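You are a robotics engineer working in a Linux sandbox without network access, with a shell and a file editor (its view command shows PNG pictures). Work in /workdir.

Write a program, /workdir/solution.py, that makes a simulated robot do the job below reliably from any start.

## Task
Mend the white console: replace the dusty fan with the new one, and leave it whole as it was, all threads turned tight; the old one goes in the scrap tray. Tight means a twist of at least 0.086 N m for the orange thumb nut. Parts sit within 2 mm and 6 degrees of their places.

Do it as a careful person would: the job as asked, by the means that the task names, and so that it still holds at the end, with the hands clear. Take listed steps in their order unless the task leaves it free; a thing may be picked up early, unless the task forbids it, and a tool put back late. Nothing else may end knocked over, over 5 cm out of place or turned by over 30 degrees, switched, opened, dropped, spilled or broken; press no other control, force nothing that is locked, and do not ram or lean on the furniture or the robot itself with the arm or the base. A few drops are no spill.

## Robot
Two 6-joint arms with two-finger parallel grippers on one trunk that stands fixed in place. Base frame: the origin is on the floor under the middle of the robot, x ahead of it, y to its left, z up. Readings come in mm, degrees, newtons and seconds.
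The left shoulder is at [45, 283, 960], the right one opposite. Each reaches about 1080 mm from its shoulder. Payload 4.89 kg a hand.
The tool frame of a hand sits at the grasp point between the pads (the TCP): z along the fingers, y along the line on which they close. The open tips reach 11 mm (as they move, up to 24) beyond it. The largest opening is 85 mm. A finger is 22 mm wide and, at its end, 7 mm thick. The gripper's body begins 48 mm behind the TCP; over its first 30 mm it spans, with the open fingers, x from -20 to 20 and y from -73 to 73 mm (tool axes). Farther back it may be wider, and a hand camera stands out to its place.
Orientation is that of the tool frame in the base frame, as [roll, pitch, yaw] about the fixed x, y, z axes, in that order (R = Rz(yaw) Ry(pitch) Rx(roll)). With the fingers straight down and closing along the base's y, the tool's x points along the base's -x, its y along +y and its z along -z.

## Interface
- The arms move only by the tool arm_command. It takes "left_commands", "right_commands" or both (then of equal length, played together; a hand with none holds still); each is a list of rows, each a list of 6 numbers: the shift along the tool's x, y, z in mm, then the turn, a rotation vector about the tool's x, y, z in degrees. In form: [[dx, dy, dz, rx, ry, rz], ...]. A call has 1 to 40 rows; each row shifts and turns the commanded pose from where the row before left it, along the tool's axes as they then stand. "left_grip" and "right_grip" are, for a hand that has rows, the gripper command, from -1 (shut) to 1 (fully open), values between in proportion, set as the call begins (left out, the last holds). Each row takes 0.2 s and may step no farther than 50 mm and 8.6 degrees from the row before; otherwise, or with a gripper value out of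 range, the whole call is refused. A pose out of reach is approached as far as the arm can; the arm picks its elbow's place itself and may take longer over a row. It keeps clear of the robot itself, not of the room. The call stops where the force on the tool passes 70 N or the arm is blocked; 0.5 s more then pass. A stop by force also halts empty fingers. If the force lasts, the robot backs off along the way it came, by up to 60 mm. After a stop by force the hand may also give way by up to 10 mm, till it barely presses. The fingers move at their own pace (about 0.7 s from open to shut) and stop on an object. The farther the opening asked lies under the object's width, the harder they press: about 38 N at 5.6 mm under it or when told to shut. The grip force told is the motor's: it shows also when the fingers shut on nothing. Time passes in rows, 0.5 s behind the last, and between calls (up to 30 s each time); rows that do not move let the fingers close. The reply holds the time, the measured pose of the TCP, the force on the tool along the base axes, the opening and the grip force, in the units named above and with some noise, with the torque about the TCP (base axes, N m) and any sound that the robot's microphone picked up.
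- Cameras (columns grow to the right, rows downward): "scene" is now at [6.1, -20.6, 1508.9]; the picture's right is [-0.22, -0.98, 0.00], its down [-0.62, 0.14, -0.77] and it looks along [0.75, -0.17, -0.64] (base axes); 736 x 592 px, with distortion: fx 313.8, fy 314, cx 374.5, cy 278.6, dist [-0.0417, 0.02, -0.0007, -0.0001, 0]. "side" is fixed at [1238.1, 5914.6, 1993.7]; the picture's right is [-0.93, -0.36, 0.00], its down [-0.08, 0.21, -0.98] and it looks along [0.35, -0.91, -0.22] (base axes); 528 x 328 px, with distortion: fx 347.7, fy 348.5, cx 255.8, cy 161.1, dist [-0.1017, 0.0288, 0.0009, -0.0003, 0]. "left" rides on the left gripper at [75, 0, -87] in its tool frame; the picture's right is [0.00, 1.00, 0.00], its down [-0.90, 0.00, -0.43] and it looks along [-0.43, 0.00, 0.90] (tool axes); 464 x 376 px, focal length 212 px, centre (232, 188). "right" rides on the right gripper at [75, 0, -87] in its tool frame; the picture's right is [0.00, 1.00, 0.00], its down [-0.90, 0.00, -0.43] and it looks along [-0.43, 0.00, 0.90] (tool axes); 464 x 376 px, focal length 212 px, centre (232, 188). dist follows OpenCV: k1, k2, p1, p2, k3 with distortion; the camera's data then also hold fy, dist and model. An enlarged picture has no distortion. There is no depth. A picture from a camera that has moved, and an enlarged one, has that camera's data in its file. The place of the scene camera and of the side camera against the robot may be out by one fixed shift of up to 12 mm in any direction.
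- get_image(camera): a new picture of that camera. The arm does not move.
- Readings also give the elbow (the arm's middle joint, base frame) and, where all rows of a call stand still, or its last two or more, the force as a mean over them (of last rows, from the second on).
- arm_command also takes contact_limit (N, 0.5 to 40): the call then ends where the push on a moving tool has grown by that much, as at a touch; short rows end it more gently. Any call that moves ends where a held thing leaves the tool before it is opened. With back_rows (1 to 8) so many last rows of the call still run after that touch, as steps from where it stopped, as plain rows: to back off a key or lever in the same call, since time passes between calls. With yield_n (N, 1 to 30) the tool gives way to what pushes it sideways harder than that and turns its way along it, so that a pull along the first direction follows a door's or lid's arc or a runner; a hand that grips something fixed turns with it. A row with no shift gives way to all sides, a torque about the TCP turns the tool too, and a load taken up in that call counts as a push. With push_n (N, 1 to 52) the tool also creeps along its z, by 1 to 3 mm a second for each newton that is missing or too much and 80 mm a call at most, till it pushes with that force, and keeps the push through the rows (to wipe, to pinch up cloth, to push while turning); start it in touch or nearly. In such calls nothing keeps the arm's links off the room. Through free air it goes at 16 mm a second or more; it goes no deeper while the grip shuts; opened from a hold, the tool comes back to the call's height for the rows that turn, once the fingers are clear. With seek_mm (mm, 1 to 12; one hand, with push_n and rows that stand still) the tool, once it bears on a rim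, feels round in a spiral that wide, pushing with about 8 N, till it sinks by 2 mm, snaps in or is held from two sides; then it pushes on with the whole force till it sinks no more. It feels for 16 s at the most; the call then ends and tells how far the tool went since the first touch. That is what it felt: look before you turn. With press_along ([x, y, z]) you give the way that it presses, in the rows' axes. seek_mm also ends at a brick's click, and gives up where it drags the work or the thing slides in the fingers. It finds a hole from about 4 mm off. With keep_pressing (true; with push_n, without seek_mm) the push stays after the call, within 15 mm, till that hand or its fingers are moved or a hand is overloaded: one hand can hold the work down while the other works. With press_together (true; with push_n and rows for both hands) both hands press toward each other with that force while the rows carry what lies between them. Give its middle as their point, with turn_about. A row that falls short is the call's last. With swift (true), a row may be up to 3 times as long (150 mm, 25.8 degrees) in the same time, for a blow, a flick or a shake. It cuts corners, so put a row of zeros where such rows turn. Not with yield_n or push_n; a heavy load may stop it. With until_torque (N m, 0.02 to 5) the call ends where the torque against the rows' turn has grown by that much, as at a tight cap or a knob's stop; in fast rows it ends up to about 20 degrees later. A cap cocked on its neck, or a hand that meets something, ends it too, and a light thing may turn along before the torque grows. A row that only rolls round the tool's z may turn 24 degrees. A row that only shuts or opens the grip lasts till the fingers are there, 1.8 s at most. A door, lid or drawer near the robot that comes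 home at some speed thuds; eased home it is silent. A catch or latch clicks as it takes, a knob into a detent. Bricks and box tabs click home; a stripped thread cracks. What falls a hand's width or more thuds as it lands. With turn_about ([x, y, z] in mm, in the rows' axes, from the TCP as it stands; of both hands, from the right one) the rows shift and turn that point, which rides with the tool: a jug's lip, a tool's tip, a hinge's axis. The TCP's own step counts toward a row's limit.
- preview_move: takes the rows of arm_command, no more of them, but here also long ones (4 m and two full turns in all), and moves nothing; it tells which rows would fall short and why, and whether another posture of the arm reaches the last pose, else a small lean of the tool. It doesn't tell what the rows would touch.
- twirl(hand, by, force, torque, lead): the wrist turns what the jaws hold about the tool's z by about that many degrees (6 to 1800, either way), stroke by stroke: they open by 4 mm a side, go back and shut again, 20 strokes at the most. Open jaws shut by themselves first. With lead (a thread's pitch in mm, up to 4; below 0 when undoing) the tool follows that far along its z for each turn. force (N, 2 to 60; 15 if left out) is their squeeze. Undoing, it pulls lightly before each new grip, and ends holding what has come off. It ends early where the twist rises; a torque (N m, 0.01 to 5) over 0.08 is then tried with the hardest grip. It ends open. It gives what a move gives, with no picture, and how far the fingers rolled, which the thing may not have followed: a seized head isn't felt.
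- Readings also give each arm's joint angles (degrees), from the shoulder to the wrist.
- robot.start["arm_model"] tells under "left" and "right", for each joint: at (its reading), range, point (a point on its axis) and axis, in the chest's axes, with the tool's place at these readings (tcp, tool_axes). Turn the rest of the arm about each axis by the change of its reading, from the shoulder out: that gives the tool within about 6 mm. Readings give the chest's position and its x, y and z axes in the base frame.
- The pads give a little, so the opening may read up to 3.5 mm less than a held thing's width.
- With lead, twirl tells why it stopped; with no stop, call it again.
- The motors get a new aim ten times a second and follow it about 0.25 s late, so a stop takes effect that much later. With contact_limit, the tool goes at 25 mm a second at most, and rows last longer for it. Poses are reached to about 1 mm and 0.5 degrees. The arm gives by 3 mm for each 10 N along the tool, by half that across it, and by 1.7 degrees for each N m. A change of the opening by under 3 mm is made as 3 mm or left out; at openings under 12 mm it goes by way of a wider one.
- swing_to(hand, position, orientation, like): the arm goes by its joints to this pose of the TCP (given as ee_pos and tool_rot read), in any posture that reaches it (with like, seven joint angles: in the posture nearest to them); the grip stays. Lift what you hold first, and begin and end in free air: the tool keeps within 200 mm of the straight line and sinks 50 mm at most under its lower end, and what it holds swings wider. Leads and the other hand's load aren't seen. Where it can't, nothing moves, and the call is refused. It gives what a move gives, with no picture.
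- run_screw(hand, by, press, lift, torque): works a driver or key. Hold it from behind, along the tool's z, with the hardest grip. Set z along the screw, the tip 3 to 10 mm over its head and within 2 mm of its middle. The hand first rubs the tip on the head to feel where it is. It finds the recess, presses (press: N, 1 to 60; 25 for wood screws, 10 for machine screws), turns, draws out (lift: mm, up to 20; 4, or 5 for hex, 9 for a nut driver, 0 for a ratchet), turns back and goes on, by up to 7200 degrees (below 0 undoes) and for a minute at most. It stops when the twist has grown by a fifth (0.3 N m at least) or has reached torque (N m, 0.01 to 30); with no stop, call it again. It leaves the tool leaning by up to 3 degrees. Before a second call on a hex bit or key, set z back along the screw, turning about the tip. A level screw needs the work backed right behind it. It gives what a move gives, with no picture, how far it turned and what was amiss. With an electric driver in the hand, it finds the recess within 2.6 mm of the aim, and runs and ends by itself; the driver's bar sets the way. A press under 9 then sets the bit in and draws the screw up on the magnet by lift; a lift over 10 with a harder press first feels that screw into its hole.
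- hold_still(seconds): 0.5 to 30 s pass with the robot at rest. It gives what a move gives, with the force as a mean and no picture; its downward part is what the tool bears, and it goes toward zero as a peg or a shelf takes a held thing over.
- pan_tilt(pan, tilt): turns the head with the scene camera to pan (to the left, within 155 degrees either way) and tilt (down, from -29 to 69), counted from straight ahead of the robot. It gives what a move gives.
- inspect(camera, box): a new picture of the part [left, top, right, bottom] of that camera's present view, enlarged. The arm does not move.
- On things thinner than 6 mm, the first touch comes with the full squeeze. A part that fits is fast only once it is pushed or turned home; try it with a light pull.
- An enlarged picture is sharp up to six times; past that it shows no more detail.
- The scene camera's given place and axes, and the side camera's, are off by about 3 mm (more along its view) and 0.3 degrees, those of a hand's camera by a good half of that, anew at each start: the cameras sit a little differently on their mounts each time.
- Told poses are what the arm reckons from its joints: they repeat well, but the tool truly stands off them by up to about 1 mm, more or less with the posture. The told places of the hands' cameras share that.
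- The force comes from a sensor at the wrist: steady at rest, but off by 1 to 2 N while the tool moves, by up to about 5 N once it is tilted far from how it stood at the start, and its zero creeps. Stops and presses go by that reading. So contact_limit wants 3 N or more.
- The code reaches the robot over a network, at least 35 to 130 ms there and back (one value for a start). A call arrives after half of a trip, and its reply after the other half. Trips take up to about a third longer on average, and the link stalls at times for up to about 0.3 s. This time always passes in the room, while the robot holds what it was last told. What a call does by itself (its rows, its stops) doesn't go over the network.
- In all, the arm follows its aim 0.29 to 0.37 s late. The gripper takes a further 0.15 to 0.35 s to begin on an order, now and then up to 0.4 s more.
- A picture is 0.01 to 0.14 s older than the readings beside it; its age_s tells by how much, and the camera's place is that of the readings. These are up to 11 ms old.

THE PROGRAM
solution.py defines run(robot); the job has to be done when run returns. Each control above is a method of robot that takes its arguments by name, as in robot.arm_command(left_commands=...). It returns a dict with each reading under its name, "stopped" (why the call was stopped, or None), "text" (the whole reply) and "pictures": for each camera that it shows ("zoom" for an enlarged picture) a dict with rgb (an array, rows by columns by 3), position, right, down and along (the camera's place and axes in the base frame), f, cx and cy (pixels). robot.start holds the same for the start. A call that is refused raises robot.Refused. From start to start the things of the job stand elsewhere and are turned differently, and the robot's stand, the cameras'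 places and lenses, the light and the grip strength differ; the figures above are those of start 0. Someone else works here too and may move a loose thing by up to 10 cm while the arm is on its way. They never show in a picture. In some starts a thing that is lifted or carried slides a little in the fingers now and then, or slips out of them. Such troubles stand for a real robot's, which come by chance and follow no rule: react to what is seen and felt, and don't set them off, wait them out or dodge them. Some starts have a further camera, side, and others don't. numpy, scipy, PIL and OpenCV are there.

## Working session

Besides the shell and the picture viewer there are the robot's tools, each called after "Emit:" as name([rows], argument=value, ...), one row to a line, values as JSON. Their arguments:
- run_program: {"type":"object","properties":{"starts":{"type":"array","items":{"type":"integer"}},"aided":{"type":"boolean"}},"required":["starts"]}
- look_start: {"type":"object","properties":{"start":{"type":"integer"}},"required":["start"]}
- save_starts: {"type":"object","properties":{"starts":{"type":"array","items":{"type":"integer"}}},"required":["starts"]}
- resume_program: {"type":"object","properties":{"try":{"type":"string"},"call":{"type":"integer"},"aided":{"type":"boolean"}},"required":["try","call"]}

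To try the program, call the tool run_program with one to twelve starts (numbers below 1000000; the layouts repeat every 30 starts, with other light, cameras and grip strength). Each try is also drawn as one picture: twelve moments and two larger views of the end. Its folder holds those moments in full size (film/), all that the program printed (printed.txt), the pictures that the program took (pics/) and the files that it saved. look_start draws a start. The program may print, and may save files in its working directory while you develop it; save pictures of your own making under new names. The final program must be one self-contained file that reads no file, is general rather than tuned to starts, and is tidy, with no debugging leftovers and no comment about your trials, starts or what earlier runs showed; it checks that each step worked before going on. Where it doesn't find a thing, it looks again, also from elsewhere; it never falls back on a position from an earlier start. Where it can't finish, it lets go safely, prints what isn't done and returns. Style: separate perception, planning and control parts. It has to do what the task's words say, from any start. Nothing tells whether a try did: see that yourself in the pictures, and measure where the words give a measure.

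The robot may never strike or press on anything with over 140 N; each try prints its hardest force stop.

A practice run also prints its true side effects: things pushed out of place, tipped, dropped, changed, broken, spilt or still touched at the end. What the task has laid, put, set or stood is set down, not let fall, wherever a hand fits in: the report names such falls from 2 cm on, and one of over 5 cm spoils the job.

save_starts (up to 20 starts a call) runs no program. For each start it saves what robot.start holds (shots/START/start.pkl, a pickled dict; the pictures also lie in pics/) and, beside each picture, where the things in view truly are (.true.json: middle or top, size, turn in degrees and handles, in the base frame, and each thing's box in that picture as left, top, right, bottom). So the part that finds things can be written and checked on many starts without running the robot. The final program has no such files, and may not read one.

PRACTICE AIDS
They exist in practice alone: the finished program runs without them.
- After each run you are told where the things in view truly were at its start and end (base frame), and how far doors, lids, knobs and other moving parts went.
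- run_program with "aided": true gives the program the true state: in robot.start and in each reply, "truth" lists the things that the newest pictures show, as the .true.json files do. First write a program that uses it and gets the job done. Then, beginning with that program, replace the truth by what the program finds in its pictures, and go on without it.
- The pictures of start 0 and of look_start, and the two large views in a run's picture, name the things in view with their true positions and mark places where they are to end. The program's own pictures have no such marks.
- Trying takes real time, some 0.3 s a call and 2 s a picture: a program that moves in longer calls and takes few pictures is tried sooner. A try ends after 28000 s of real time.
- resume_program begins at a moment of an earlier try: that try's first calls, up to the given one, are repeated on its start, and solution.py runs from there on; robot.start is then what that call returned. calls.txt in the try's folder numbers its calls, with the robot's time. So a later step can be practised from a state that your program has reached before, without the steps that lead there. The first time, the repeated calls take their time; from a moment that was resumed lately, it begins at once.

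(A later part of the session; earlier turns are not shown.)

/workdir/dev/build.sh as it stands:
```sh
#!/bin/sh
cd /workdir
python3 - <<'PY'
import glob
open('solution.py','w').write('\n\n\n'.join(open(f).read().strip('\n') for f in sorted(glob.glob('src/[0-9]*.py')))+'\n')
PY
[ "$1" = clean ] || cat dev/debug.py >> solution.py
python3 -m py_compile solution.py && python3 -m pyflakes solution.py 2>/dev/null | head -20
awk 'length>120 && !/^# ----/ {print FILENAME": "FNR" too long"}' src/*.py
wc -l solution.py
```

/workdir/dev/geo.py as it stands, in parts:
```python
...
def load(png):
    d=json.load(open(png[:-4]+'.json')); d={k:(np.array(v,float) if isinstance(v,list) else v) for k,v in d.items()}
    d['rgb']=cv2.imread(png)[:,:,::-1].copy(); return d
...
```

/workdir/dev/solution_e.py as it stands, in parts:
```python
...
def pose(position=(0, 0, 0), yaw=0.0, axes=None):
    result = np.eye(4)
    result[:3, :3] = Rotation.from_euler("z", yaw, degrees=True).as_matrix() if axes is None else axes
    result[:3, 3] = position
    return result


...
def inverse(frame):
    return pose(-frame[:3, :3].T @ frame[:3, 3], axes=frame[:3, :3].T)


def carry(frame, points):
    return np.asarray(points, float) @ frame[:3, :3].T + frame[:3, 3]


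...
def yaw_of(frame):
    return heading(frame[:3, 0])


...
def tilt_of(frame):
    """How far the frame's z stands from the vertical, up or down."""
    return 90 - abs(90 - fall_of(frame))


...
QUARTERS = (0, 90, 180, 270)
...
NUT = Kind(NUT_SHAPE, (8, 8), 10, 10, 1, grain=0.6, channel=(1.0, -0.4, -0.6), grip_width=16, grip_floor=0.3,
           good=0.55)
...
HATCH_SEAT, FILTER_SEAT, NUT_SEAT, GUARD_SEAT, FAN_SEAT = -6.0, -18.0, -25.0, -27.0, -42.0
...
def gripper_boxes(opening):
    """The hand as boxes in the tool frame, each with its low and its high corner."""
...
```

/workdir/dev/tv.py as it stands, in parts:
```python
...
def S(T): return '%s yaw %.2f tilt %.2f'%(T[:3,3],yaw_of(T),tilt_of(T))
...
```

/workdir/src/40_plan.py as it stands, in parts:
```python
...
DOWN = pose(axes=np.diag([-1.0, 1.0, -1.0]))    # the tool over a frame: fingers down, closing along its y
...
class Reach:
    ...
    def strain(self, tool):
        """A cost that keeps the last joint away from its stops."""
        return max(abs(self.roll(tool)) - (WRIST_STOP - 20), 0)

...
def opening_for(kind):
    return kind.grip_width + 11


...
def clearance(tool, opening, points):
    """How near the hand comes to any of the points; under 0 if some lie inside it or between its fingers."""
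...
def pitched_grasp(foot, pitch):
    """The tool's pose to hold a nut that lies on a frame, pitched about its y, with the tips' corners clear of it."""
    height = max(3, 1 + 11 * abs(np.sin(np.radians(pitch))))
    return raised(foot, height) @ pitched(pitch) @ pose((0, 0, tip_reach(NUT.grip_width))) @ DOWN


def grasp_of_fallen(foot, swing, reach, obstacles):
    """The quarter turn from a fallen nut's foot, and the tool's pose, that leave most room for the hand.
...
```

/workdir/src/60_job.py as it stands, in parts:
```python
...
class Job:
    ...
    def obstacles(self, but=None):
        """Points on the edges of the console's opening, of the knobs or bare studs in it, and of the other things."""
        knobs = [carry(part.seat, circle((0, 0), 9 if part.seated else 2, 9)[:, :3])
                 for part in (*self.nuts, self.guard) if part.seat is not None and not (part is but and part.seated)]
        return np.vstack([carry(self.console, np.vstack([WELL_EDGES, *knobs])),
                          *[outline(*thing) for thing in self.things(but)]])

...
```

```bash
cd /workdir && cat dev/ex/nutgap.py; echo; cat dev/ex/nutside.py; echo; cat dev/ex/nutdrop.py; for d in runs/05[0-7]*; do echo "== $d"; head -c 900 $d/printed.txt; done
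```

```text
def _EXPERIMENT(job):
    nut = job.nuts[0]; arm = job.arm
    for u, v, yaw in ((-15, 41, 90), (41, -10, 0)):
        job.attempt(job.take, nut)
        job.travel(job.console @ pose((u, v, -20), yaw) @ inverse(arm.held))
        arm.release(); nut.dropped = True; nut.seated = False
        job.hover(job.console, OVERVIEW); arm.look()
        t, c = _t[0], _calls[0]
        print('DROP', u, v, 'call', c, '->', _true('thumb nut', nut.place)); L('DROP')
        job.attempt(job.take, nut)
        print('    back in %.0fs, %d calls' % (_t[0] - t, _calls[0] - c), _true('thumb nut'))
    job.attempt(job.put_in, nut)

def _flipped(place): return place @ NUT_MIDDLE @ pitched(180) @ inverse(NUT_MIDDLE)
def _say(tag, job, nut):
    m = inverse(job.console) @ nut.place @ NUT_MIDDLE
    print(tag, 'call', _calls[0], 'view', _n[0], 'seen', m[:3, 3], 'fall %.0f' % fall_of(nut.place), '| true', _true('thumb nut', nut.place))
def _topple(job, nut, times):
    job.find(nut); _say('start', job, nut)
    job.stand_up(nut); job.find(nut); _say('on stand', job, nut)
    for _ in range(times):
        nut.place = _flipped(nut.place); job.stand_up(nut); job.find(nut); _say('tipped', job, nut)
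def _lay(job, nut, place):
    foot = foot_of(nut.place, 0); grasp = pitched_grasp(foot, 0); nut.place = foot
    job.reach_round(nut, grasp); job.arm.grip(nut); job.lift(); job.set_down(place @ inverse(job.arm.held)); nut.dropped = True
    job.hover(job.console, OVERVIEW); job.arm.look()
def _EXPERIMENT(job):
    nut = job.nuts[0]
    for place in (job.spots[job.nuts[1]] @ pose(yaw=70), job.console @ pose((-16, 14, NUT_SEAT), 30)):
        _topple(job, nut, 1)
        _lay(job, nut, place); t, c = _t[0], _calls[0]; L('DROP'); print('laid', _true('thumb nut', nut.place))
        job.attempt(job.take, nut); print('    back in %.0fs, %d calls' % (_t[0] - t, _calls[0] - c), _true('thumb nut'))
        job.lay_aside()
    job.attempt(job.put_in, nut)

def _drop(job, part, u, v, moving=0):
    arm = job.arm
    job.attempt(job.take, part)
    at = job.console @ pose((u, v, 0))
    job.hover(at @ pose((-moving * 110, 0, 0)))
    rows = rows_between(arm.tool, pose(job.console[:3, 0] * moving * 170) @ arm.tool) if moving else [STILL] * 3
    try: arm.play(rows, opening=part.kind.grip_width + 6)
    except Mishap: pass
    arm.load = None; part.place = arm.tool @ arm.held; part.dropped = True; part.seated = False
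    arm.play([STILL] * 5, opening=85); job.hover(pose(part.place[:3, 3], yaw_of(job.console)), OVERVIEW); arm.look()
    t = _t[0]; c = _calls[0]; n = _n[0]
    print('DROP', part.name, u, v, moving, 'call', c, '->', _true(_TN[part.name])); L('DROP', part.name, u, v, _true(_TN[part.name]))
    job.attempt(job.take, part)
    print('    back in %.0fs, %d calls, views %d-%d' % (_t[0] - t, _calls[0] - c, n, _n[0]), _true(_TN[part.name]))
def _EXPERIMENT(job):
    nut = job.nuts[0]
    print('tray', _C(job.tray.place), 'fan', _C(job.new_fan.place), [(p.name, _C(p.place)) for p in job.stack])
    for a in [(-100,0,1),(-200,0,-1),(-220,0,1),(-95,30,-1),(-200,10,-1),(-180,0,1),(-125,0,0),(-150,0,-1),(-210,0,1),(-100,-30,-1)]: _drop(job, nut, *a)
    job.attempt(job.put_in, nut)
== runs/050_start84
tray [-215.35   94.98  -68.87] y0.01 t0.11 fan [ -0.07   1.2  -41.57] y-0.06 t0.09 [('hatch', '[259.86 -30.52 -68.09] y-0.02 t0.11'), ('dust filter', '[-427.57  -66.6   -77.52] y0.00 t0.11'), ('first nut', '[-160.34  -83.14  -68.59] y0.13 t0.11'), ('second nut', '[ 24.85  24.94 -25.  ] y-1.88 t0.01'), ('guard', '[ -0.06   1.   -26.99] y0.12 t0.16')]
DROP first nut -100 0 1 call 281 -> [ 25.62  23.94 -24.69] y-125.87 t0.11 tilt 0
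Stopped: the first nut is not to be seen. Not done: experiment.
time 713.1 calls 373 views 42
== runs/051_start84
start call 269 view 2 seen [-159.75  -82.81  -62.06] fall 0 | true [-159.42  -84.05  -67.39] y-46.87 t0.11 tilt 0
on stand call 286 view 4 seen [-94.46   0.04   5.54] fall 0 | true [-93.81  -1.04   0.43] y-46.87 t0.11 tilt 0
tipped call 305 view 6 seen [-97.32  -0.94   7.04] fall 89 | true [-96.64  -2.47  -2.57] y-89.87 t0.11 tilt 90
tipped call 324 view 8 seen [-99.51   0.65   3.98] fall 180 | true [-98.76  -0.35   0.43] y-111.87 t0.11 tilt 180
recovered call 359 view 12 seen [-100.79    0.97    5.62] fall 0 | true [-100.18   -0.35    0.43] y-66.87 t0.11 tilt 0
time 863.6 calls 420 views 17
== runs/052_start84
tray [-215.35   94.98  -68.87] y0.01 t0.11 fan [ -0.07   1.2  -41.57] y-0.06 t0.09 [('hatch', '[259.86 -30.52 -68.09] y-0.02 t0.11'), ('dust filter', '[-427.57  -66.6   -77.52] y0.00 t0.11'), ('first nut', '[-160.34  -83.14  -68.59] y0.13 t0.11'), ('second nut', '[ 24.85  24.94 -25.  ] y-1.88 t0.01'), ('guard', '[ -0.06   1.   -26.99] y0.12 t0.16')]
DROP first nut -100 0 1 call 281 -> [ 25.62  23.94 -24.69] y-125.87 t0.11 tilt 0
    back in 22s, 13 calls, views 3-6 [-162.28  -48.53   26.55] y-105.87 t0.11 tilt 2
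DROP first nut -200 0 -1 call 299 -> [-104.42   -0.36    0.43] y-102.87 t0.11 tilt 0
    back in 20s, 14 calls, views 7-10 [-104.41   -0.31   24.43] y-102.87 t0.11 tilt 0
DROP first nut -220 0 1 call 318 -> [-289.72   -0.91  -67.46] y-138.87 t0.11 tilt 0
    back in 24s, 14 calls, views 11-14 [-290.38   -0.04   24.54] y-139.87 t0.11 tilt 2
DROP first nut -95 30 -1 call 337 -> [-2== runs/053_start84
time 901.3 calls 446 views 12
== runs/054_start84
DROP -15 41 call 281 -> [-14.03  39.37 -45.69] y41.13 t0.11 tilt 0
Setback: the new fan slipped out of the fingers.
    back in 509s, 245 calls [-159.2   -84.04   27.7 ] y100.14 t0.14 tilt 1
DROP 41 -10 call 531 -> [ 42.81 -17.26 -45.62] y111.14 t0.14 tilt 0
    back in 448s, 218 calls [-159.45  -84.34   23.66] y112.19 t0.13 tilt 2
time 1691.1 calls 811 views 84
== runs/055_start78
start call 275 view 2 seen [-167.92  -27.67  -62.67] fall 0 | true [-168.    -27.5   -68.02] y-25.06 t0.05 tilt 0
on stand call 293 view 4 seen [-95.35  -0.45   6.12] fall 0 | true [-95.    -0.52  -0.01] y-23.06 t0.05 tilt 0
tipped call 311 view 6 seen [-97.87  -0.57   7.37] fall 87 | true [-96.99  -0.52  -3.01] y-90.06 t0.05 tilt 90
laid [ -0.05  -0.51 131.02] y-90.06 t0.05 tilt 90
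    back in 0s, 0 calls [ -0.05  -0.51 131.02] y-90.06 t0.05 tilt 90
start call 335 view 10 seen [-167.38  -27.    -61.61] fall 94 | true [-167.    -27.5   -71.02] y-90.06 t0.05 tilt 90
on stand call 352 view 12 seen [-94.91   0.07   6.8 ] fall 94 | true [-95.99   0.48  -3.01] y89.94 t0.05 tilt 90
tipped call 370 view 14 seen [-96.03  -0.35   6.7 ] fall 89 | true [-94.99  -0.52  -3.01] y-90.06 t0.05 tilt 90
laid [-12.97  11.37 -27.99] y-60.06 t0.05 tilt 90
Setback: something is in the way of the fingers at th== runs/056_start78
start call 275 view 2 seen [-168.07  -27.71  -61.04] fall 0 | true [-168.    -27.5   -68.02] y-25.06 t0.05 tilt 0
on stand call 292 view 4 seen [-94.38  -0.17   5.9 ] fall 0 | true [-94.    -0.52  -0.01] y-25.06 t0.05 tilt 0
tipped call 311 view 6 seen [-96.57   0.32   7.94] fall 90 | true [-94.99   0.48  -3.01] y-91.06 t0.05 tilt 90
laid [-222.98  -15.44  -71.05] y-20.06 t0.05 tilt 90
    back in 89s, 55 calls [-100.01   -0.49   23.99] y156.94 t0.05 tilt 1
start call 390 view 16 seen [-167.47  -27.32  -61.73] fall 0 | true [-167.    -27.5   -68.02] y157.94 t0.05 tilt 0
on stand call 407 view 18 seen [-94.53  -0.24   6.06] fall 0 | true [-94.    -0.52  -0.01] y156.94 t0.05 tilt 0
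tipped call 424 view 20 seen [-96.69   0.18   7.66] fall 89 | true [-95.99  -0.52  -3.01] y89.94 t0.05 tilt 90
laid [-13.97  13.37 -27.99] y119.94 t0.05 tilt 90
    back in 82s, 52 calls [-101.     -0.49   22.98== runs/057_start64
start call 276 view 2 seen [-162.89   -8.3   -61.33] fall 0 | true [-163.73   -8.36  -67.45] y-25.25 t0.09 tilt 0
on stand call 293 view 4 seen [-95.22  -0.32   6.34] fall 0 | true [-95.71  -0.23   0.45] y-24.25 t0.09 tilt 0
tipped call 310 view 6 seen [-95.97  -0.07   7.71] fall 90 | true [-95.01   0.48  -2.55] y-90.25 t0.09 tilt 90
tipped call 327 view 8 seen [-98.3   -0.38   3.57] fall 0 | true [-98.54  -0.22   0.46] y-157.25 t0.09 tilt 180
recovered call 327 view 8 seen [-98.3   -0.38   3.57] fall 0 | true [-98.54  -0.22   0.46] y-157.25 t0.09 tilt 180
Setback: the first nut does not get tight.
Setback: the first nut does not get tight.
Setback: the first nut does not get tight.
Setback: the first nut does not get tight.
Setback: the first nut does not get tight.
Setback: the first nut does not get tight.
Setback: the first nut does not get tight.
Stopped: the first nut does not get 
```

```bash
cd /workdir && cat > dev/t20.py <<'E'
exec(open('dev/tv.py').read())
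s=pickle.load(open('runs/061_start113/state08.pkl','rb'))
class R: pass
r=R(); r.start=s['start']; job=Job(r); job.console=s['console']
for p,d in zip(job.parts,s['parts']): p.__dict__.update(d)
nut=job.nuts[1]
def old(foot,reach,obstacles):
    def clr(tool, opening, points):
        local = carry(inverse(tool), points)[:, None]; boxes = gripper_boxes(opening)
        gaps = np.maximum(boxes[:, 0] - local, local - boxes[:, 1])
        return float((np.linalg.norm(np.maximum(gaps, 0), axis=-1) + np.minimum(gaps.max(-1), 0)).min())
    options = []
    for quarter, turn, shift in product(QUARTERS, (0, 20, -20), (0, -5, 5)):
        tool = pitched_grasp(foot @ pose(yaw=quarter + turn) @ pose((shift, 0, 0)), 0)
        room = min(clr(tool, opening_for(NUT), obstacles), 4) - reach.strain(tool)
        options.append((room - abs(shift) / 10 - abs(turn) / 40 - quarter % 180 / 90, quarter, tool))
    return max(options, key=lambda option: option[0])[1:]
C=lambda T:S(inverse(job.console)@T)
def say(g,foot): 
    t=carry(inverse(job.console)@g,(0,0,24.3)); f=(inverse(job.console)@foot)[:3,3]
    return 'yaw %4.0f tilt %2.0f shift %.0f clear %.1f'%(yaw_of(inverse(job.console)@g@DOWN),tilt_of(g),np.hypot(*(t-f)[:2]),clearance(g,27,job.obstacles(nut)))
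for u,v in [(-14,39.4),(42.8,-17.3),(0,43),(39,0),(25,41),(41,41),(-41,41),(35,41),(-30,42)]:
    for side,yaw in ((0,180),(1,0),(1,30),(1,60),(1,90)):
        foot=job.console@pose((u,v,FAN_SEAT-2.5),yaw)
        q,g=grasp_of_fallen(foot,20 if side else 45,job.arm.reach,job.obstacles(nut)); q0,g0=old(foot,job.arm.reach,job.obstacles(nut))
        print((u,v),'side' if side else 'up  ','%3d'%yaw,'| new %3d'%q,say(g,foot),'| old %3d'%q0,say(g0,foot))
E
python3 dev/t20.py
```

```text
(-14, 39.4) up   180 | new 270 yaw   90 tilt  0 shift 0 clear 1.1 | old 270 yaw   90 tilt  0 shift 0 clear 1.1
(-14, 39.4) side   0 | new  90 yaw   90 tilt  0 shift 0 clear 1.1 | old  90 yaw   90 tilt  0 shift 0 clear 1.1
(-14, 39.4) side  30 | new  90 yaw  105 tilt  0 shift 5 clear 1.1 | old  90 yaw  100 tilt  0 shift 5 clear 1.1
(-14, 39.4) side  60 | new   0 yaw   80 tilt  0 shift 5 clear 1.1 | old   0 yaw   80 tilt  0 shift 5 clear 1.1
(-14, 39.4) side  90 | new   0 yaw   90 tilt  0 shift 0 clear 1.1 | old   0 yaw   90 tilt  0 shift 0 clear 1.1
(42.8, -17.3) up   180 | new   0 yaw  180 tilt  0 shift 5 clear 1.1 | old   0 yaw  180 tilt  0 shift 5 clear 1.1
(42.8, -17.3) side   0 | new   0 yaw    0 tilt  0 shift 5 clear 1.1 | old   0 yaw    0 tilt  0 shift 5 clear 1.1
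(42.8, -17.3) side  30 | new   0 yaw   10 tilt  0 shift 7 clear 0.5 | old   0 yaw   10 tilt  0 shift 5 clear -0.6
(42.8, -17.3) side  60 | new  90 yaw  170 tilt  0 shift 7 clear 1.0 | old  90 yaw  170 tilt  0 shift 5 clear -0.4
(42.8, -17.3) side  90 | new  90 yaw  180 tilt  0 shift 5 clear 1.1 | old  90 yaw  180 tilt  0 shift 5 clear 1.1
(0, 43) up   180 | new 270 yaw   90 tilt  0 shift 5 clear 1.8 | old 270 yaw   90 tilt  0 shift 5 clear 1.8
(0, 43) side   0 | new  90 yaw   90 tilt  0 shift 5 clear 1.8 | old  90 yaw   90 tilt  0 shift 5 clear 1.8
(0, 43) side  30 | new  90 yaw  100 tilt  0 shift 7 clear 0.9 | old  90 yaw  100 tilt  0 shift 5 clear -0.7
(0, 43) side  60 | new   0 yaw   80 tilt  0 shift 5 clear -1.4 | old   0 yaw   80 tilt  0 shift 5 clear -1.4
(0, 43) side  90 | new   0 yaw   90 tilt  0 shift 5 clear 1.8 | old   0 yaw   90 tilt  0 shift 5 clear 1.8
(39, 0) up   180 | new   0 yaw  180 tilt  0 shift 0 clear 1.5 | old   0 yaw  180 tilt  0 shift 0 clear 1.5
(39, 0) side   0 | new   0 yaw    0 tilt  0 shift 0 clear 1.5 | old   0 yaw    0 tilt  0 shift 0 clear 1.5
(39, 0) side  30 | new   0 yaw   30 tilt 10 shift 7 clear 0.9 | old   0 yaw   10 tilt  0 shift 0 clear -1.7
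(39, 0) side  60 | new  90 yaw  165 tilt  0 shift 5 clear 1.1 | old  90 yaw  170 tilt  0 shift 5 clear -0.1
(39, 0) side  90 | new  90 yaw  180 tilt  0 shift 0 clear 1.5 | old  90 yaw  180 tilt  0 shift 0 clear 1.5
(25, 41) up   180 | new 270 yaw   90 tilt  0 shift 0 clear -3.9 | old 270 yaw   90 tilt  0 shift 0 clear -3.9
(25, 41) side   0 | new  90 yaw   90 tilt  0 shift 0 clear -3.9 | old  90 yaw   90 tilt  0 shift 0 clear -3.9
(25, 41) side  30 | new  90 yaw  100 tilt  0 shift 0 clear -3.9 | old  90 yaw  120 tilt  0 shift 5 clear -4.6
(25, 41) side  60 | new   0 yaw   70 tilt  0 shift 5 clear -3.5 | old   0 yaw   80 tilt  0 shift 0 clear -3.9
(25, 41) side  90 | new   0 yaw   90 tilt  0 shift 0 clear -3.9 | old   0 yaw   90 tilt  0 shift 0 clear -3.9
(41, 41) up   180 | new 180 yaw   45 tilt  0 shift 7 clear -5.0 | old   0 yaw  180 tilt  0 shift 0 clear -10.5
(41, 41) side   0 | new 180 yaw  165 tilt  0 shift 5 clear -9.2 | old   0 yaw    0 tilt  0 shift 0 clear -10.5
(41, 41) side  30 | new   0 yaw   45 tilt  0 shift 7 clear -5.0 | old   0 yaw   10 tilt  0 shift 5 clear -11.1
(41, 41) side  60 | new   0 yaw   45 tilt  0 shift 7 clear -5.0 | old   0 yaw   80 tilt  0 shift 5 clear -11.1
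(41, 41) side  90 | new   0 yaw  105 tilt  0 shift 5 clear -9.2 | old   0 yaw   90 tilt  0 shift 0 clear -10.5
(-41, 41) up   180 | new   0 yaw  135 tilt 20 shift 7 clear -2.2 | old   0 yaw  180 tilt  0 shift 0 clear -10.5
(-41, 41) side   0 | new 180 yaw -165 tilt  0 shift 5 clear -9.2 | old 180 yaw  180 tilt  0 shift 0 clear -10.5
(-41, 41) side  30 | new 270 yaw  -45 tilt 20 shift 7 clear -2.2 | old   0 yaw   10 tilt  0 shift 5 clear -10.7
(-41, 41) side  60 | new  90 yaw  135 tilt 20 shift 7 clear -2.2 | old   0 yaw   80 tilt  0 shift 5 clear -10.7
(-41, 41) side  90 | new   0 yaw   75 tilt  0 shift 5 clear -9.2 | old   0 yaw   90 tilt  0 shift 0 clear -10.5
(35, 41) up   180 | new 270 yaw   55 tilt  0 shift 5 clear -4.4 | old   0 yaw  180 tilt  0 shift 0 clear -10.5
(35, 41) side   0 | new  90 yaw   70 tilt 10 shift 5 clear -5.5 | old   0 yaw    0 tilt  0 shift 0 clear -10.5
(35, 41) side  30 | new   0 yaw   50 tilt  0 shift 7 clear -4.0 | old   0 yaw   50 tilt  0 shift 5 clear -5.3
(35, 41) side  60 | new   0 yaw   55 tilt  0 shift 5 clear -4.4 | old   0 yaw   60 tilt  0 shift 5 clear -5.2
(35, 41) side  90 | new   0 yaw   70 tilt 10 shift 5 clear -5.5 | old  90 yaw  180 tilt  0 shift 0 clear -10.5
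(-30, 42) up   180 | new 270 yaw   90 tilt  0 shift 0 clear -4.0 | old 270 yaw   90 tilt  0 shift 0 clear -4.0
(-30, 42) side   0 | new  90 yaw   90 tilt  0 shift 0 clear -4.0 | old  90 yaw   90 tilt  0 shift 0 clear -4.0
(-30, 42) side  30 | new  90 yaw  120 tilt 20 shift 5 clear -0.8 | old  90 yaw  120 tilt  0 shift 5 clear -3.9
(-30, 42) side  60 | new   0 yaw   75 tilt  0 shift 0 clear -4.9 | old   0 yaw   80 tilt  0 shift 5 clear -8.3
(-30, 42) side  90 | new   0 yaw   90 tilt  0 shift 0 clear -4.0 | old   0 yaw   90 tilt  0 shift 0 clear -4.0
```

```bash
cd /workdir && dev/build.sh clean && rm -rf dev/src_bak_f && cp -r src dev/src_bak_f && cp solution.py dev/solution_f.py && python3 - <<'E'
import re,collections
s=open('/workdir/solution.py').read()
names=set(re.findall(r'^(?:def|class) (\w+)',s,re.M))|set(re.findall(r'^    def (\w+)',s,re.M))|set(re.findall(r'^([A-Z_]{2,})\b',s,re.M))
c=collections.Counter(re.findall(r'\w+',s))
print('unused',[n for n in names if c[n]<2]); print([w for w in ('truth','pickle','open(','development','_RESUME') if w in s])
E
md5sum solution.py
```

```text
1867 solution.py
unused []
[]
f078dba6869840c56b6d2467062bade2  solution.py
```

Emit:
run_program(starts=[114,115,116,117,118,119,120,121,122,123,124,125])

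```text
start 114: the program ran to its end; ended at 792 s after 375 calls; force stops 0; side effects: none; picture: runs/069_start114/film.png
truly, at the start (base frame, mm): new fan middle [489.0, 105.0, 757.0], turned 17.0 degrees; fan hatch middle [746.0, -4.0, 821.0], turned -45.0 degrees; scrap top [661.0, 216.0, 754.0], turned -45.0 degrees; yellow small plug middle [569.0, 358.0, 749.0], turned 135.0 degrees; scrap tray middle [661.0, 216.0, 762.0], turned -45.0 degrees; blue flat plug middle [548.0, 391.0, 749.0], turned 135.0 degrees; purple small plug middle [513.0, 410.0, 749.0], turned 135.0 degrees; red flat plug middle [493.0, 443.0, 749.0], turned 135.0 degrees; yellow lead middle [669.0, 458.0, 747.0]; blue lead middle [649.0, 492.0, 747.0]; green small plug middle [459.0, 463.0, 749.0], turned 135.0 degrees; purple lead middle [613.0, 510.0, 747.0]; white console middle [746.0, -4.0, 784.0], turned -45.0 degrees; lead mat middle [617.0, 514.0, 742.0], turned -45.0 degrees; red lead middle [594.0, 544.0, 747.0]
truly, at the end (base frame, mm): new fan middle [746.0, -3.0, 783.0], turned 45.0 degrees; fan hatch middle [746.0, -3.0, 821.0], turned -45.0 degrees; dusty fan middle [660.0, 217.0, 761.0], turned -45.0 degrees; scrap top [661.0, 216.0, 754.0], turned -45.0 degrees; white console middle [746.0, -3.0, 784.0], turned -45.0 degrees; console work board middle [767.0, 18.0, 749.0], turned -45.0 degrees; scrap tray middle [661.0, 216.0, 762.0], turned -45.0 degrees; green lead middle [559.0, 563.0, 747.0]; green small plug middle [459.0, 463.0, 749.0], turned 135.0 degrees; console leaflet middle [939.0, 357.0, 873.0], turned -40.0 degrees
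The second nut is tight: it holds a twist of 0.14 N m.
The first nut is tight: it holds a twist of 0.13 N m.
The new fan is in, the console is closed, and the dusty fan lies in the scrap tray.

start 115: the program ran to its end; ended at 1138 s after 681 calls; force stops 0; side effects: none; picture: runs/069_start115/film.png
truly, at the start (base frame, mm): new fan middle [473.0, 152.0, 757.0], turned -66.0 degrees; fan hatch middle [711.0, 32.0, 821.0], turned -45.0 degrees; scrap top [626.0, 251.0, 754.0], turned -45.0 degrees; white console middle [711.0, 32.0, 784.0], turned -45.0 degrees; scrap tray middle [626.0, 251.0, 762.0], turned -45.0 degrees; yellow small plug middle [534.0, 394.0, 749.0], turned 135.0 degrees; blue flat plug middle [512.0, 426.0, 749.0], turned 135.0 degrees; purple small plug middle [478.0, 445.0, 749.0], turned 135.0 degrees; red flat plug middle [457.0, 478.0, 749.0], turned 135.0 degrees; console work board middle [732.0, 53.0, 749.0], turned -45.0 degrees; green small plug middle [423.0, 498.0, 749.0], turned 135.0 degrees; yellow lead middle [633.0, 494.0, 747.0]
truly, at the end (base frame, mm): new fan middle [711.0, 32.0, 783.0], turned -45.0 degrees; dust filter middle [711.0, 32.0, 807.0], turned -45.0 degrees; fan hatch middle [311.0, 291.0, 749.0], turned -45.0 degrees; dusty fan middle [626.0, 253.0, 761.0], turned -45.0 degrees; scrap top [626.0, 251.0, 754.0], turned -45.0 degrees; purple small plug middle [478.0, 445.0, 749.0], turned 135.0 degrees; yellow small plug middle [534.0, 394.0, 749.0], turned 135.0 degrees; blue flat plug middle [512.0, 426.0, 749.0], turned 135.0 degrees; red flat plug middle [457.0, 478.0, 749.0], turned 135.0 degrees; green small plug middle [423.0, 498.0, 749.0], turned 135.0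 degrees; scrap tray middle [626.0, 251.0, 762.0], turned -45.0 degrees; green lead middle [523.0, 598.0, 747.0]; red lead middle [559.0, 580.0, 747.0]
The second nut is tight: it holds a twist of 0.12 N m.
The first nut is tight: it holds a twist of 0.13 N m.
Setback: the fingers did not get hold of the hatch.
Setback: the arm did not get to where it was sent.
Setback: the arm did not get to where it was sent.
Setback: the arm did not get to where it was sent.
Setback: the arm did not get to where it was sent.
Setback: the arm did not get to where it was sent.
Setback: the arm did not get to where it was sent.
Stopped: the arm did not get to where it was sent. Not done: fit the hatch; check the work.
Setback: the arm did not get to where it was sent.
Setback: the arm did not get to where it was sent.
Setback: the arm did not get to where it was sent.
Setback: the arm did not get to where it was sent.
Setback: the arm did not get to where it was sent.
Setback: the arm did not get to where it was sent.
Setback: the arm did not get to where it was sent.
The hand is not clear: the arm did not get to where it was sent.

start 116: the program ran to its end; ended at 843 s after 405 calls; force stops 0; side effects: none; picture: runs/069_start116/film.png
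truly, at the start (base frame, mm): new fan middle [475.0, -59.0, 755.0], turned 145.0 degrees; fan hatch middle [746.0, -145.0, 821.0], turned -45.0 degrees; scrap top [575.0, 47.0, 754.0], turned -151.0 degrees; yellow small plug middle [569.0, 217.0, 749.0], turned 135.0 degrees; blue flat plug middle [548.0, 249.0, 749.0], turned 135.0 degrees; scrap tray middle [575.0, 47.0, 762.0], turned -151.0 degrees; purple small plug middle [513.0, 269.0, 749.0], turned 135.0 degrees; red flat plug middle [493.0, 302.0, 749.0], turned 135.0 degrees; yellow lead middle [669.0, 317.0, 747.0]; green small plug middle [459.0, 322.0, 749.0], turned 135.0 degrees; blue lead middle [649.0, 351.0, 747.0]; purple lead middle [613.0, 368.0, 747.0]; lead mat middle [617.0, 373.0, 742.0], turned -45.0 degrees; red lead middle [594.0, 403.0, 747.0]; white console middle [746.0, -145.0, 784.0], turned -45.0 degrees; green lead middle [559.0, 422.0, 747.0]
truly, at the end (base frame, mm): new fan middle [745.0, -145.0, 783.0], turned -135.0 degrees; fan hatch middle [745.0, -145.0, 821.0], turned -45.0 degrees; dusty fan middle [574.0, 46.0, 761.0], turned -61.0 degrees; scrap top [575.0, 47.0, 754.0], turned -151.0 degrees; white console middle [745.0, -145.0, 784.0], turned -45.0 degrees; console work board middle [767.0, -124.0, 749.0], turned -45.0 degrees; scrap tray middle [575.0, 47.0, 762.0], turned -151.0 degrees; console leaflet middle [987.0, 136.0, 873.0], turned -40.0 degrees
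The second nut is tight: it holds a twist of 0.20 N m.
The first nut is tight: it holds a twist of 0.19 N m.
The new fan is in, the console is closed, and the dusty fan lies in the scrap tray.

start 117: the program ran to its end; ended at 819 s after 408 calls; force stops 0; side effects: none; picture: runs/069_start117/film.png
truly, at the start (base frame, mm): new fan middle [511.0, 23.0, 757.0], turned 8.0 degrees; fan hatch middle [711.0, -39.0, 821.0], turned -45.0 degrees; scrap top [626.0, 180.0, 754.0], turned -45.0 degrees; scrap tray middle [626.0, 180.0, 762.0], turned -45.0 degrees; yellow lead middle [633.0, 423.0, 747.0]; yellow small plug middle [534.0, 323.0, 749.0], turned 135.0 degrees; console leaflet middle [889.0, 246.0, 873.0], turned -47.0 degrees; blue flat plug middle [512.0, 355.0, 749.0], turned 135.0 degrees; blue lead middle [614.0, 457.0, 747.0]; purple lead middle [578.0, 474.0, 747.0]; purple small plug middle [478.0, 375.0, 749.0], turned 135.0 degrees; lead mat middle [582.0, 479.0, 742.0], turned -45.0 degrees; red flat plug middle [457.0, 408.0, 749.0], turned 135.0 degrees; red lead middle [559.0, 509.0, 747.0]; yellow flat plug middle [735.0, 524.0, 749.0], turned -45.0 degrees; blue small plug middle [714.0, 557.0, 749.0], turned -45.0 degrees
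truly, at the end (base frame, mm): new fan middle [711.0, -38.0, 783.0], turned -45.0 degrees; fan hatch middle [711.0, -39.0, 821.0], turned -45.0 degrees; dusty fan middle [625.0, 182.0, 761.0], turned -45.0 degrees; scrap top [626.0, 180.0, 754.0], turned -45.0 degrees; white console middle [711.0, -39.0, 784.0], turned -45.0 degrees; console work board middle [732.0, -18.0, 749.0], turned -45.0 degrees; scrap tray middle [626.0, 180.0, 762.0], turned -45.0 degrees; console leaflet middle [889.0, 246.0, 873.0], turned -47.0 degrees; green lead middle [523.0, 528.0, 747.0]
Setback: the fingers did not get hold of the second nut.
The second nut is tight: it holds a twist of 0.15 N m.
The first nut is tight: it holds a twist of 0.13 N m.
The new fan is in, the console is closed, and the dusty fan lies in the scrap tray.

start 118: the program ran to its end; ended at 799 s after 383 calls; force stops 0; side effects: none; picture: runs/069_start118/film.png
truly, at the start (base frame, mm): new fan middle [552.0, -50.0, 757.0], turned 66.0 degrees; fan hatch middle [746.0, -145.0, 821.0], turned -45.0 degrees; scrap top [661.0, 74.0, 754.0], turned -45.0 degrees; yellow small plug middle [569.0, 217.0, 749.0], turned 135.0 degrees; blue flat plug middle [548.0, 249.0, 749.0], turned 135.0 degrees; scrap tray middle [661.0, 74.0, 762.0], turned -45.0 degrees; purple small plug middle [513.0, 269.0, 749.0], turned 135.0 degrees; red flat plug middle [493.0, 302.0, 749.0], turned 135.0 degrees; white console middle [746.0, -145.0, 784.0], turned -45.0 degrees; green small plug middle [459.0, 322.0, 749.0], turned 135.0 degrees; yellow lead middle [669.0, 317.0, 747.0]; blue lead middle [649.0, 351.0, 747.0]; purple lead middle [613.0, 368.0, 747.0]; lead mat middle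 [617.0, 373.0, 742.0], turned -45.0 degrees
truly, at the end (base frame, mm): new fan middle [745.0, -146.0, 783.0], turned 45.0 degrees; fan hatch middle [745.0, -146.0, 821.0], turned -45.0 degrees; dusty fan middle [661.0, 74.0, 761.0], turned -45.0 degrees; scrap top [661.0, 74.0, 754.0], turned -45.0 degrees; white console middle [745.0, -146.0, 784.0], turned -45.0 degrees; console work board middle [767.0, -124.0, 749.0], turned -45.0 degrees; scrap tray middle [661.0, 74.0, 762.0], turned -45.0 degrees; console leaflet middle [956.0, 88.0, 873.0], turned -44.0 degrees
The second nut is tight: it holds a twist of 0.14 N m.
The first nut is tight: it holds a twist of 0.14 N m.
The new fan is in, the console is closed, and the dusty fan lies in the scrap tray.

start 119: the program ran to its end; ended at 758 s after 338 calls; force stops 0; side effects: none; picture: runs/069_start119/film.png
truly, at the start (base frame, mm): new fan middle [585.0, -8.0, 757.0], turned 140.0 degrees; fan hatch middle [781.0, -110.0, 821.0], turned -45.0 degrees; scrap top [697.0, 110.0, 754.0], turned -45.0 degrees; yellow small plug middle [604.0, 252.0, 749.0], turned 135.0 degrees; blue flat plug middle [583.0, 285.0, 749.0], turned 135.0 degrees; purple small plug middle [549.0, 304.0, 749.0], turned 135.0 degrees; red flat plug middle [528.0, 337.0, 749.0], turned 135.0 degrees; scrap tray middle [697.0, 110.0, 762.0], turned -45.0 degrees; white console middle [781.0, -110.0, 784.0], turned -45.0 degrees; green small plug middle [494.0, 357.0, 749.0], turned 135.0 degrees; yellow lead middle [704.0, 352.0, 747.0]; purple lead middle [648.0, 404.0, 747.0]; blue lead middle [684.0, 386.0, 747.0]; lead mat middle [653.0, 408.0, 742.0], turned -45.0 degrees; console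 work board middle [803.0, -88.0, 749.0], turned -45.0 degrees; red lead middle [629.0, 438.0, 747.0]
truly, at the end (base frame, mm): new fan middle [782.0, -109.0, 783.0], turned 135.0 degrees; fan guard middle [752.0, -126.0, 795.0], turned -45.0 degrees; dust filter middle [416.0, 130.0, 747.0], turned -45.0 degrees; orange thumb nut middle [518.0, 34.0, 755.0], turned -67.0 degrees; orange thumb nut middle [555.0, 78.0, 755.0], turned -71.0 degrees; fan hatch middle [937.0, -315.0, 759.0], turned -45.0 degrees; dusty fan middle [696.0, 111.0, 761.0], turned -45.0 degrees; scrap top [697.0, 110.0, 754.0], turned -45.0 degrees; white console middle [781.0, -109.0, 784.0], turned -45.0 degrees; console work board middle [803.0, -88.0, 749.0], turned -45.0 degrees; scrap tray middle [697.0, 110.0, 762.0], turned -45.0 degrees; console leaflet middle [1079.0, 75.0, 873.0], turned -53.0 degrees
Setback: the guard slipped out of the fingers.
Setback: the guard slipped out of the fingers.
Setback: something is in the way of the fingers at the guard.
Setback: something is in the way of the fingers at the guard.
Setback: something is in the way of the fingers at the guard.
Setback: something is in the way of the fingers at the guard.
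Setback: something is in the way of the fingers at the guard.
Stopped: something is in the way of the fingers at the guard. Not done: fit the guard; fit the second nut; fit the first nut; fit the dust filter; fit the hatch; check the work.

start 120: the program ran to its end; ended at 812 s after 401 calls; force stops 0; side effects: none; picture: runs/069_start120/film.png
truly, at the start (base frame, mm): new fan middle [489.0, -18.0, 757.0], turned -169.0 degrees; fan hatch middle [711.0, -110.0, 821.0], turned -45.0 degrees; scrap top [626.0, 110.0, 754.0], turned -45.0 degrees; white console middle [711.0, -110.0, 784.0], turned -45.0 degrees; scrap tray middle [626.0, 110.0, 762.0], turned -45.0 degrees; yellow small plug middle [534.0, 252.0, 749.0], turned 135.0 degrees; blue flat plug middle [512.0, 285.0, 749.0], turned 135.0 degrees; console work board middle [732.0, -88.0, 749.0], turned -45.0 degrees; purple small plug middle [478.0, 304.0, 749.0], turned 135.0 degrees; yellow lead middle [633.0, 352.0, 747.0]; blue lead middle [614.0, 386.0, 747.0]; red flat plug middle [457.0, 337.0, 749.0], turned 135.0 degrees; purple lead middle [578.0, 404.0, 747.0]; lead mat middle [582.0, 408.0, 742.0], turned -45.0 degrees; green small plug middle [423.0, 357.0, 749.0], turned 135.0 degrees; console leaflet middle [942.0, 198.0, 873.0], turned -48.0 degrees
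truly, at the end (base frame, mm): new fan middle [710.0, -109.0, 783.0], turned -135.0 degrees; fan hatch middle [710.0, -110.0, 821.0], turned -45.0 degrees; dusty fan middle [625.0, 111.0, 761.0], turned -45.0 degrees; scrap top [626.0, 110.0, 754.0], turned -45.0 degrees; white console middle [710.0, -110.0, 784.0], turned -45.0 degrees; console work board middle [732.0, -88.0, 749.0], turned -45.0 degrees; scrap tray middle [626.0, 110.0, 762.0], turned -45.0 degrees; console leaflet middle [942.0, 198.0, 873.0], turned -48.0 degrees
The second nut is tight: it holds a twist of 0.20 N m.
The first nut is tight: it holds a twist of 0.14 N m.
The new fan is in, the console is closed, and the dusty fan lies in the scrap tray.

start 121: the program ran to its end; ended at 804 s after 390 calls; force stops 0; side effects: none; picture: runs/069_start121/film.png
truly, at the start (base frame, mm): new fan middle [520.0, 100.0, 757.0], turned -12.0 degrees; fan hatch middle [781.0, -39.0, 821.0], turned -45.0 degrees; scrap top [697.0, 180.0, 754.0], turned -45.0 degrees; yellow small plug middle [604.0, 323.0, 749.0], turned 135.0 degrees; blue flat plug middle [583.0, 355.0, 749.0], turned 135.0 degrees; purple small plug middle [549.0, 375.0, 749.0], turned 135.0 degrees; scrap tray middle [697.0, 180.0, 762.0], turned -45.0 degrees; red flat plug middle [528.0, 408.0, 749.0], turned 135.0 degrees; green small plug middle [494.0, 428.0, 749.0], turned 135.0 degrees; yellow lead middle [704.0, 423.0, 747.0]; purple lead middle [648.0, 474.0, 747.0]; blue lead middle [684.0, 457.0, 747.0]; lead mat middle [653.0, 479.0, 742.0], turned -45.0 degrees; white console middle [781.0, -39.0, 784.0], turned -45.0 degrees
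truly, at the end (base frame, mm): new fan middle [782.0, -39.0, 783.0], turned -45.0 degrees; fan hatch middle [781.0, -39.0, 821.0], turned -45.0 degrees; dusty fan middle [696.0, 181.0, 761.0], turned -45.0 degrees; scrap top [696.0, 180.0, 754.0], turned -45.0 degrees; white console middle [781.0, -39.0, 784.0], turned -45.0 degrees; console work board middle [803.0, -18.0, 749.0], turned -45.0 degrees; scrap tray middle [696.0, 180.0, 762.0], turned -45.0 degrees; console leaflet middle [1046.0, 231.0, 873.0], turned -29.0 degrees
Setback: the hatch slipped out of the fingers.
The second nut is tight: it holds a twist of 0.13 N m.
The first nut is tight: it holds a twist of 0.12 N m.
The new fan is in, the console is closed, and the dusty fan lies in the scrap tray.

start 122: the program ran to its end; ended at 748 s after 375 calls; force stops 0; side effects: none; picture: runs/069_start122/film.png
truly, at the start (base frame, mm): new fan middle [522.0, 91.0, 757.0], turned -133.0 degrees; fan hatch middle [781.0, -39.0, 821.0], turned -45.0 degrees; scrap top [697.0, 180.0, 754.0], turned -45.0 degrees; yellow small plug middle [604.0, 323.0, 749.0], turned 135.0 degrees; blue flat plug middle [583.0, 355.0, 749.0], turned 135.0 degrees; purple small plug middle [549.0, 375.0, 749.0], turned 135.0 degrees; red flat plug middle [528.0, 408.0, 749.0], turned 135.0 degrees; scrap tray middle [697.0, 180.0, 762.0], turned -45.0 degrees; green small plug middle [494.0, 428.0, 749.0], turned 135.0 degrees; yellow lead middle [704.0, 423.0, 747.0]; purple lead middle [648.0, 474.0, 747.0]; blue lead middle [684.0, 457.0, 747.0]; lead mat middle [653.0, 479.0, 742.0], turned -45.0 degrees
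truly, at the end (base frame, mm): new fan middle [782.0, -39.0, 783.0], turned -135.0 degrees; fan hatch middle [782.0, -39.0, 821.0], turned -45.0 degrees; dusty fan middle [697.0, 181.0, 761.0], turned -45.0 degrees; scrap top [697.0, 180.0, 754.0], turned -45.0 degrees; white console middle [782.0, -39.0, 784.0], turned -45.0 degrees; console work board middle [803.0, -18.0, 749.0], turned -45.0 degrees; scrap tray middle [697.0, 180.0, 762.0], turned -45.0 degrees; console leaflet middle [1039.0, 165.0, 873.0], turned -43.0 degrees
The second nut is tight: it holds a twist of 0.12 N m.
The first nut is tight: it holds a twist of 0.12 N m.
The new fan is in, the console is closed, and the dusty fan lies in the scrap tray.

start 123: the program ran to its end; ended at 822 s after 388 calls; force stops 0; side effects: none; picture: runs/069_start123/film.png
truly, at the start (base frame, mm): new fan middle [555.0, -146.0, 755.0], turned 99.0 degrees; fan hatch middle [781.0, -180.0, 821.0], turned -45.0 degrees; scrap top [697.0, 39.0, 754.0], turned -45.0 degrees; yellow small plug middle [604.0, 182.0, 749.0], turned 135.0 degrees; blue flat plug middle [583.0, 214.0, 749.0], turned 135.0 degrees; purple small plug middle [549.0, 233.0, 749.0], turned 135.0 degrees; red flat plug middle [528.0, 266.0, 749.0], turned 135.0 degrees; green small plug middle [494.0, 286.0, 749.0], turned 135.0 degrees; scrap tray middle [697.0, 39.0, 762.0], turned -45.0 degrees; white console middle [781.0, -180.0, 784.0], turned -45.0 degrees; yellow lead middle [704.0, 281.0, 747.0]; purple lead middle [648.0, 333.0, 747.0]; blue lead middle [684.0, 315.0, 747.0]; lead mat middle [653.0, 337.0, 742.0], turned -45.0 degrees; red lead middle [629.0, 368.0, 747.0]
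truly, at the end (base frame, mm): new fan middle [782.0, -181.0, 783.0], turned 135.0 degrees; fan hatch middle [781.0, -180.0, 821.0], turned -45.0 degrees; dusty fan middle [696.0, 39.0, 761.0], turned 45.0 degrees; scrap top [697.0, 39.0, 754.0], turned -45.0 degrees; white console middle [781.0, -180.0, 784.0], turned -45.0 degrees; console work board middle [803.0, -159.0, 749.0], turned -45.0 degrees; scrap tray middle [697.0, 39.0, 762.0], turned -45.0 degrees; console leaflet middle [1069.0, 42.0, 873.0], turned -35.0 degrees
The second nut is tight: it holds a twist of 0.16 N m.
The first nut is tight: it holds a twist of 0.12 N m.
The new fan is in, the console is closed, and the dusty fan lies in the scrap tray.

start 124: the program ran to its end; ended at 872 s after 415 calls; force stops 0; side effects: none; picture: runs/069_start124/film.png
truly, at the start (base frame, mm): new fan middle [613.0, 47.0, 757.0], turned 82.0 degrees; fan hatch middle [852.0, -110.0, 821.0], turned -45.0 degrees; scrap top [767.0, 110.0, 754.0], turned -45.0 degrees; yellow small plug middle [675.0, 252.0, 749.0], turned 135.0 degrees; purple small plug middle [619.0, 304.0, 749.0], turned 135.0 degrees; white console middle [852.0, -110.0, 784.0], turned -45.0 degrees; blue flat plug middle [654.0, 285.0, 749.0], turned 135.0 degrees; red flat plug middle [599.0, 337.0, 749.0], turned 135.0 degrees; green small plug middle [565.0, 357.0, 749.0], turned 135.0 degrees; scrap tray middle [767.0, 110.0, 762.0], turned -45.0 degrees; console work board middle [873.0, -88.0, 749.0], turned -45.0 degrees
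truly, at the end (base frame, mm): new fan middle [852.0, -110.0, 783.0], turned 45.0 degrees; fan hatch middle [852.0, -110.0, 821.0], turned -45.0 degrees; dusty fan middle [767.0, 110.0, 761.0], turned -45.0 degrees; scrap top [767.0, 110.0, 754.0], turned -45.0 degrees; white console middle [852.0, -110.0, 784.0], turned -45.0 degrees; console work board middle [873.0, -88.0, 749.0], turned -45.0 degrees; scrap tray middle [767.0, 110.0, 762.0], turned -45.0 degrees; console leaflet middle [1107.0, 164.0, 873.0], turned -56.0 degrees
Setback: the fingers did not get hold of the second nut.
The second nut is tight: it holds a twist of 0.16 N m.
The first nut is tight: it holds a twist of 0.13 N m.
The new fan is in, the console is closed, and the dusty fan lies in the scrap tray.

start 125: the program ran to its end; ended at 756 s after 360 calls; force stops 0; side effects: none; picture: runs/069_start125/film.png
truly, at the start (base frame, mm): new fan middle [354.0, -213.0, 757.0], turned -120.0 degrees; fan hatch middle [425.0, -480.0, 821.0], turned -90.0 degrees; scrap top [520.0, -265.0, 754.0], turned -90.0 degrees; yellow small plug middle [556.0, -99.0, 749.0], turned 90.0 degrees; blue flat plug middle [564.0, -61.0, 749.0], turned 90.0 degrees; purple small plug middle [553.0, -23.0, 749.0], turned 90.0 degrees; red flat plug middle [561.0, 15.0, 749.0], turned 90.0 degrees; green small plug middle [552.0, 53.0, 749.0], turned 90.0 degrees; scrap tray middle [520.0, -265.0, 762.0], turned -90.0 degrees; white console middle [425.0, -480.0, 784.0], turned -90.0 degrees; yellow lead middle [697.0, -99.0, 747.0]; purple lead middle [694.0, -23.0, 747.0]; blue lead middle [707.0, -61.0, 747.0]; lead mat middle [700.0, -23.0, 742.0], turned -90.0 degrees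; red lead middle [705.0, 15.0, 747.0]; console work board middle [455.0, -480.0, 749.0], turned -90.0 degrees
truly, at the end (base frame, mm): new fan middle [424.0, -480.0, 783.0], turned -90.0 degrees; fan hatch middle [424.0, -480.0, 821.0], turned -90.0 degrees; dusty fan middle [520.0, -264.0, 761.0], turned 0.0 degrees; scrap top [520.0, -265.0, 754.0], turned -90.0 degrees; white console middle [424.0, -480.0, 784.0], turned -90.0 degrees; console work board middle [455.0, -480.0, 749.0], turned -90.0 degrees; scrap tray middle [520.0, -265.0, 762.0], turned -90.0 degrees; console leaflet middle [782.0, -436.0, 873.0], turned -96.0 degrees
The second nut is tight: it holds a twist of 0.13 N m.
The first nut is tight: it holds a twist of 0.13 N m.
The new fan is in, the console is closed, and the dusty fan lies in the scrap tray.
```

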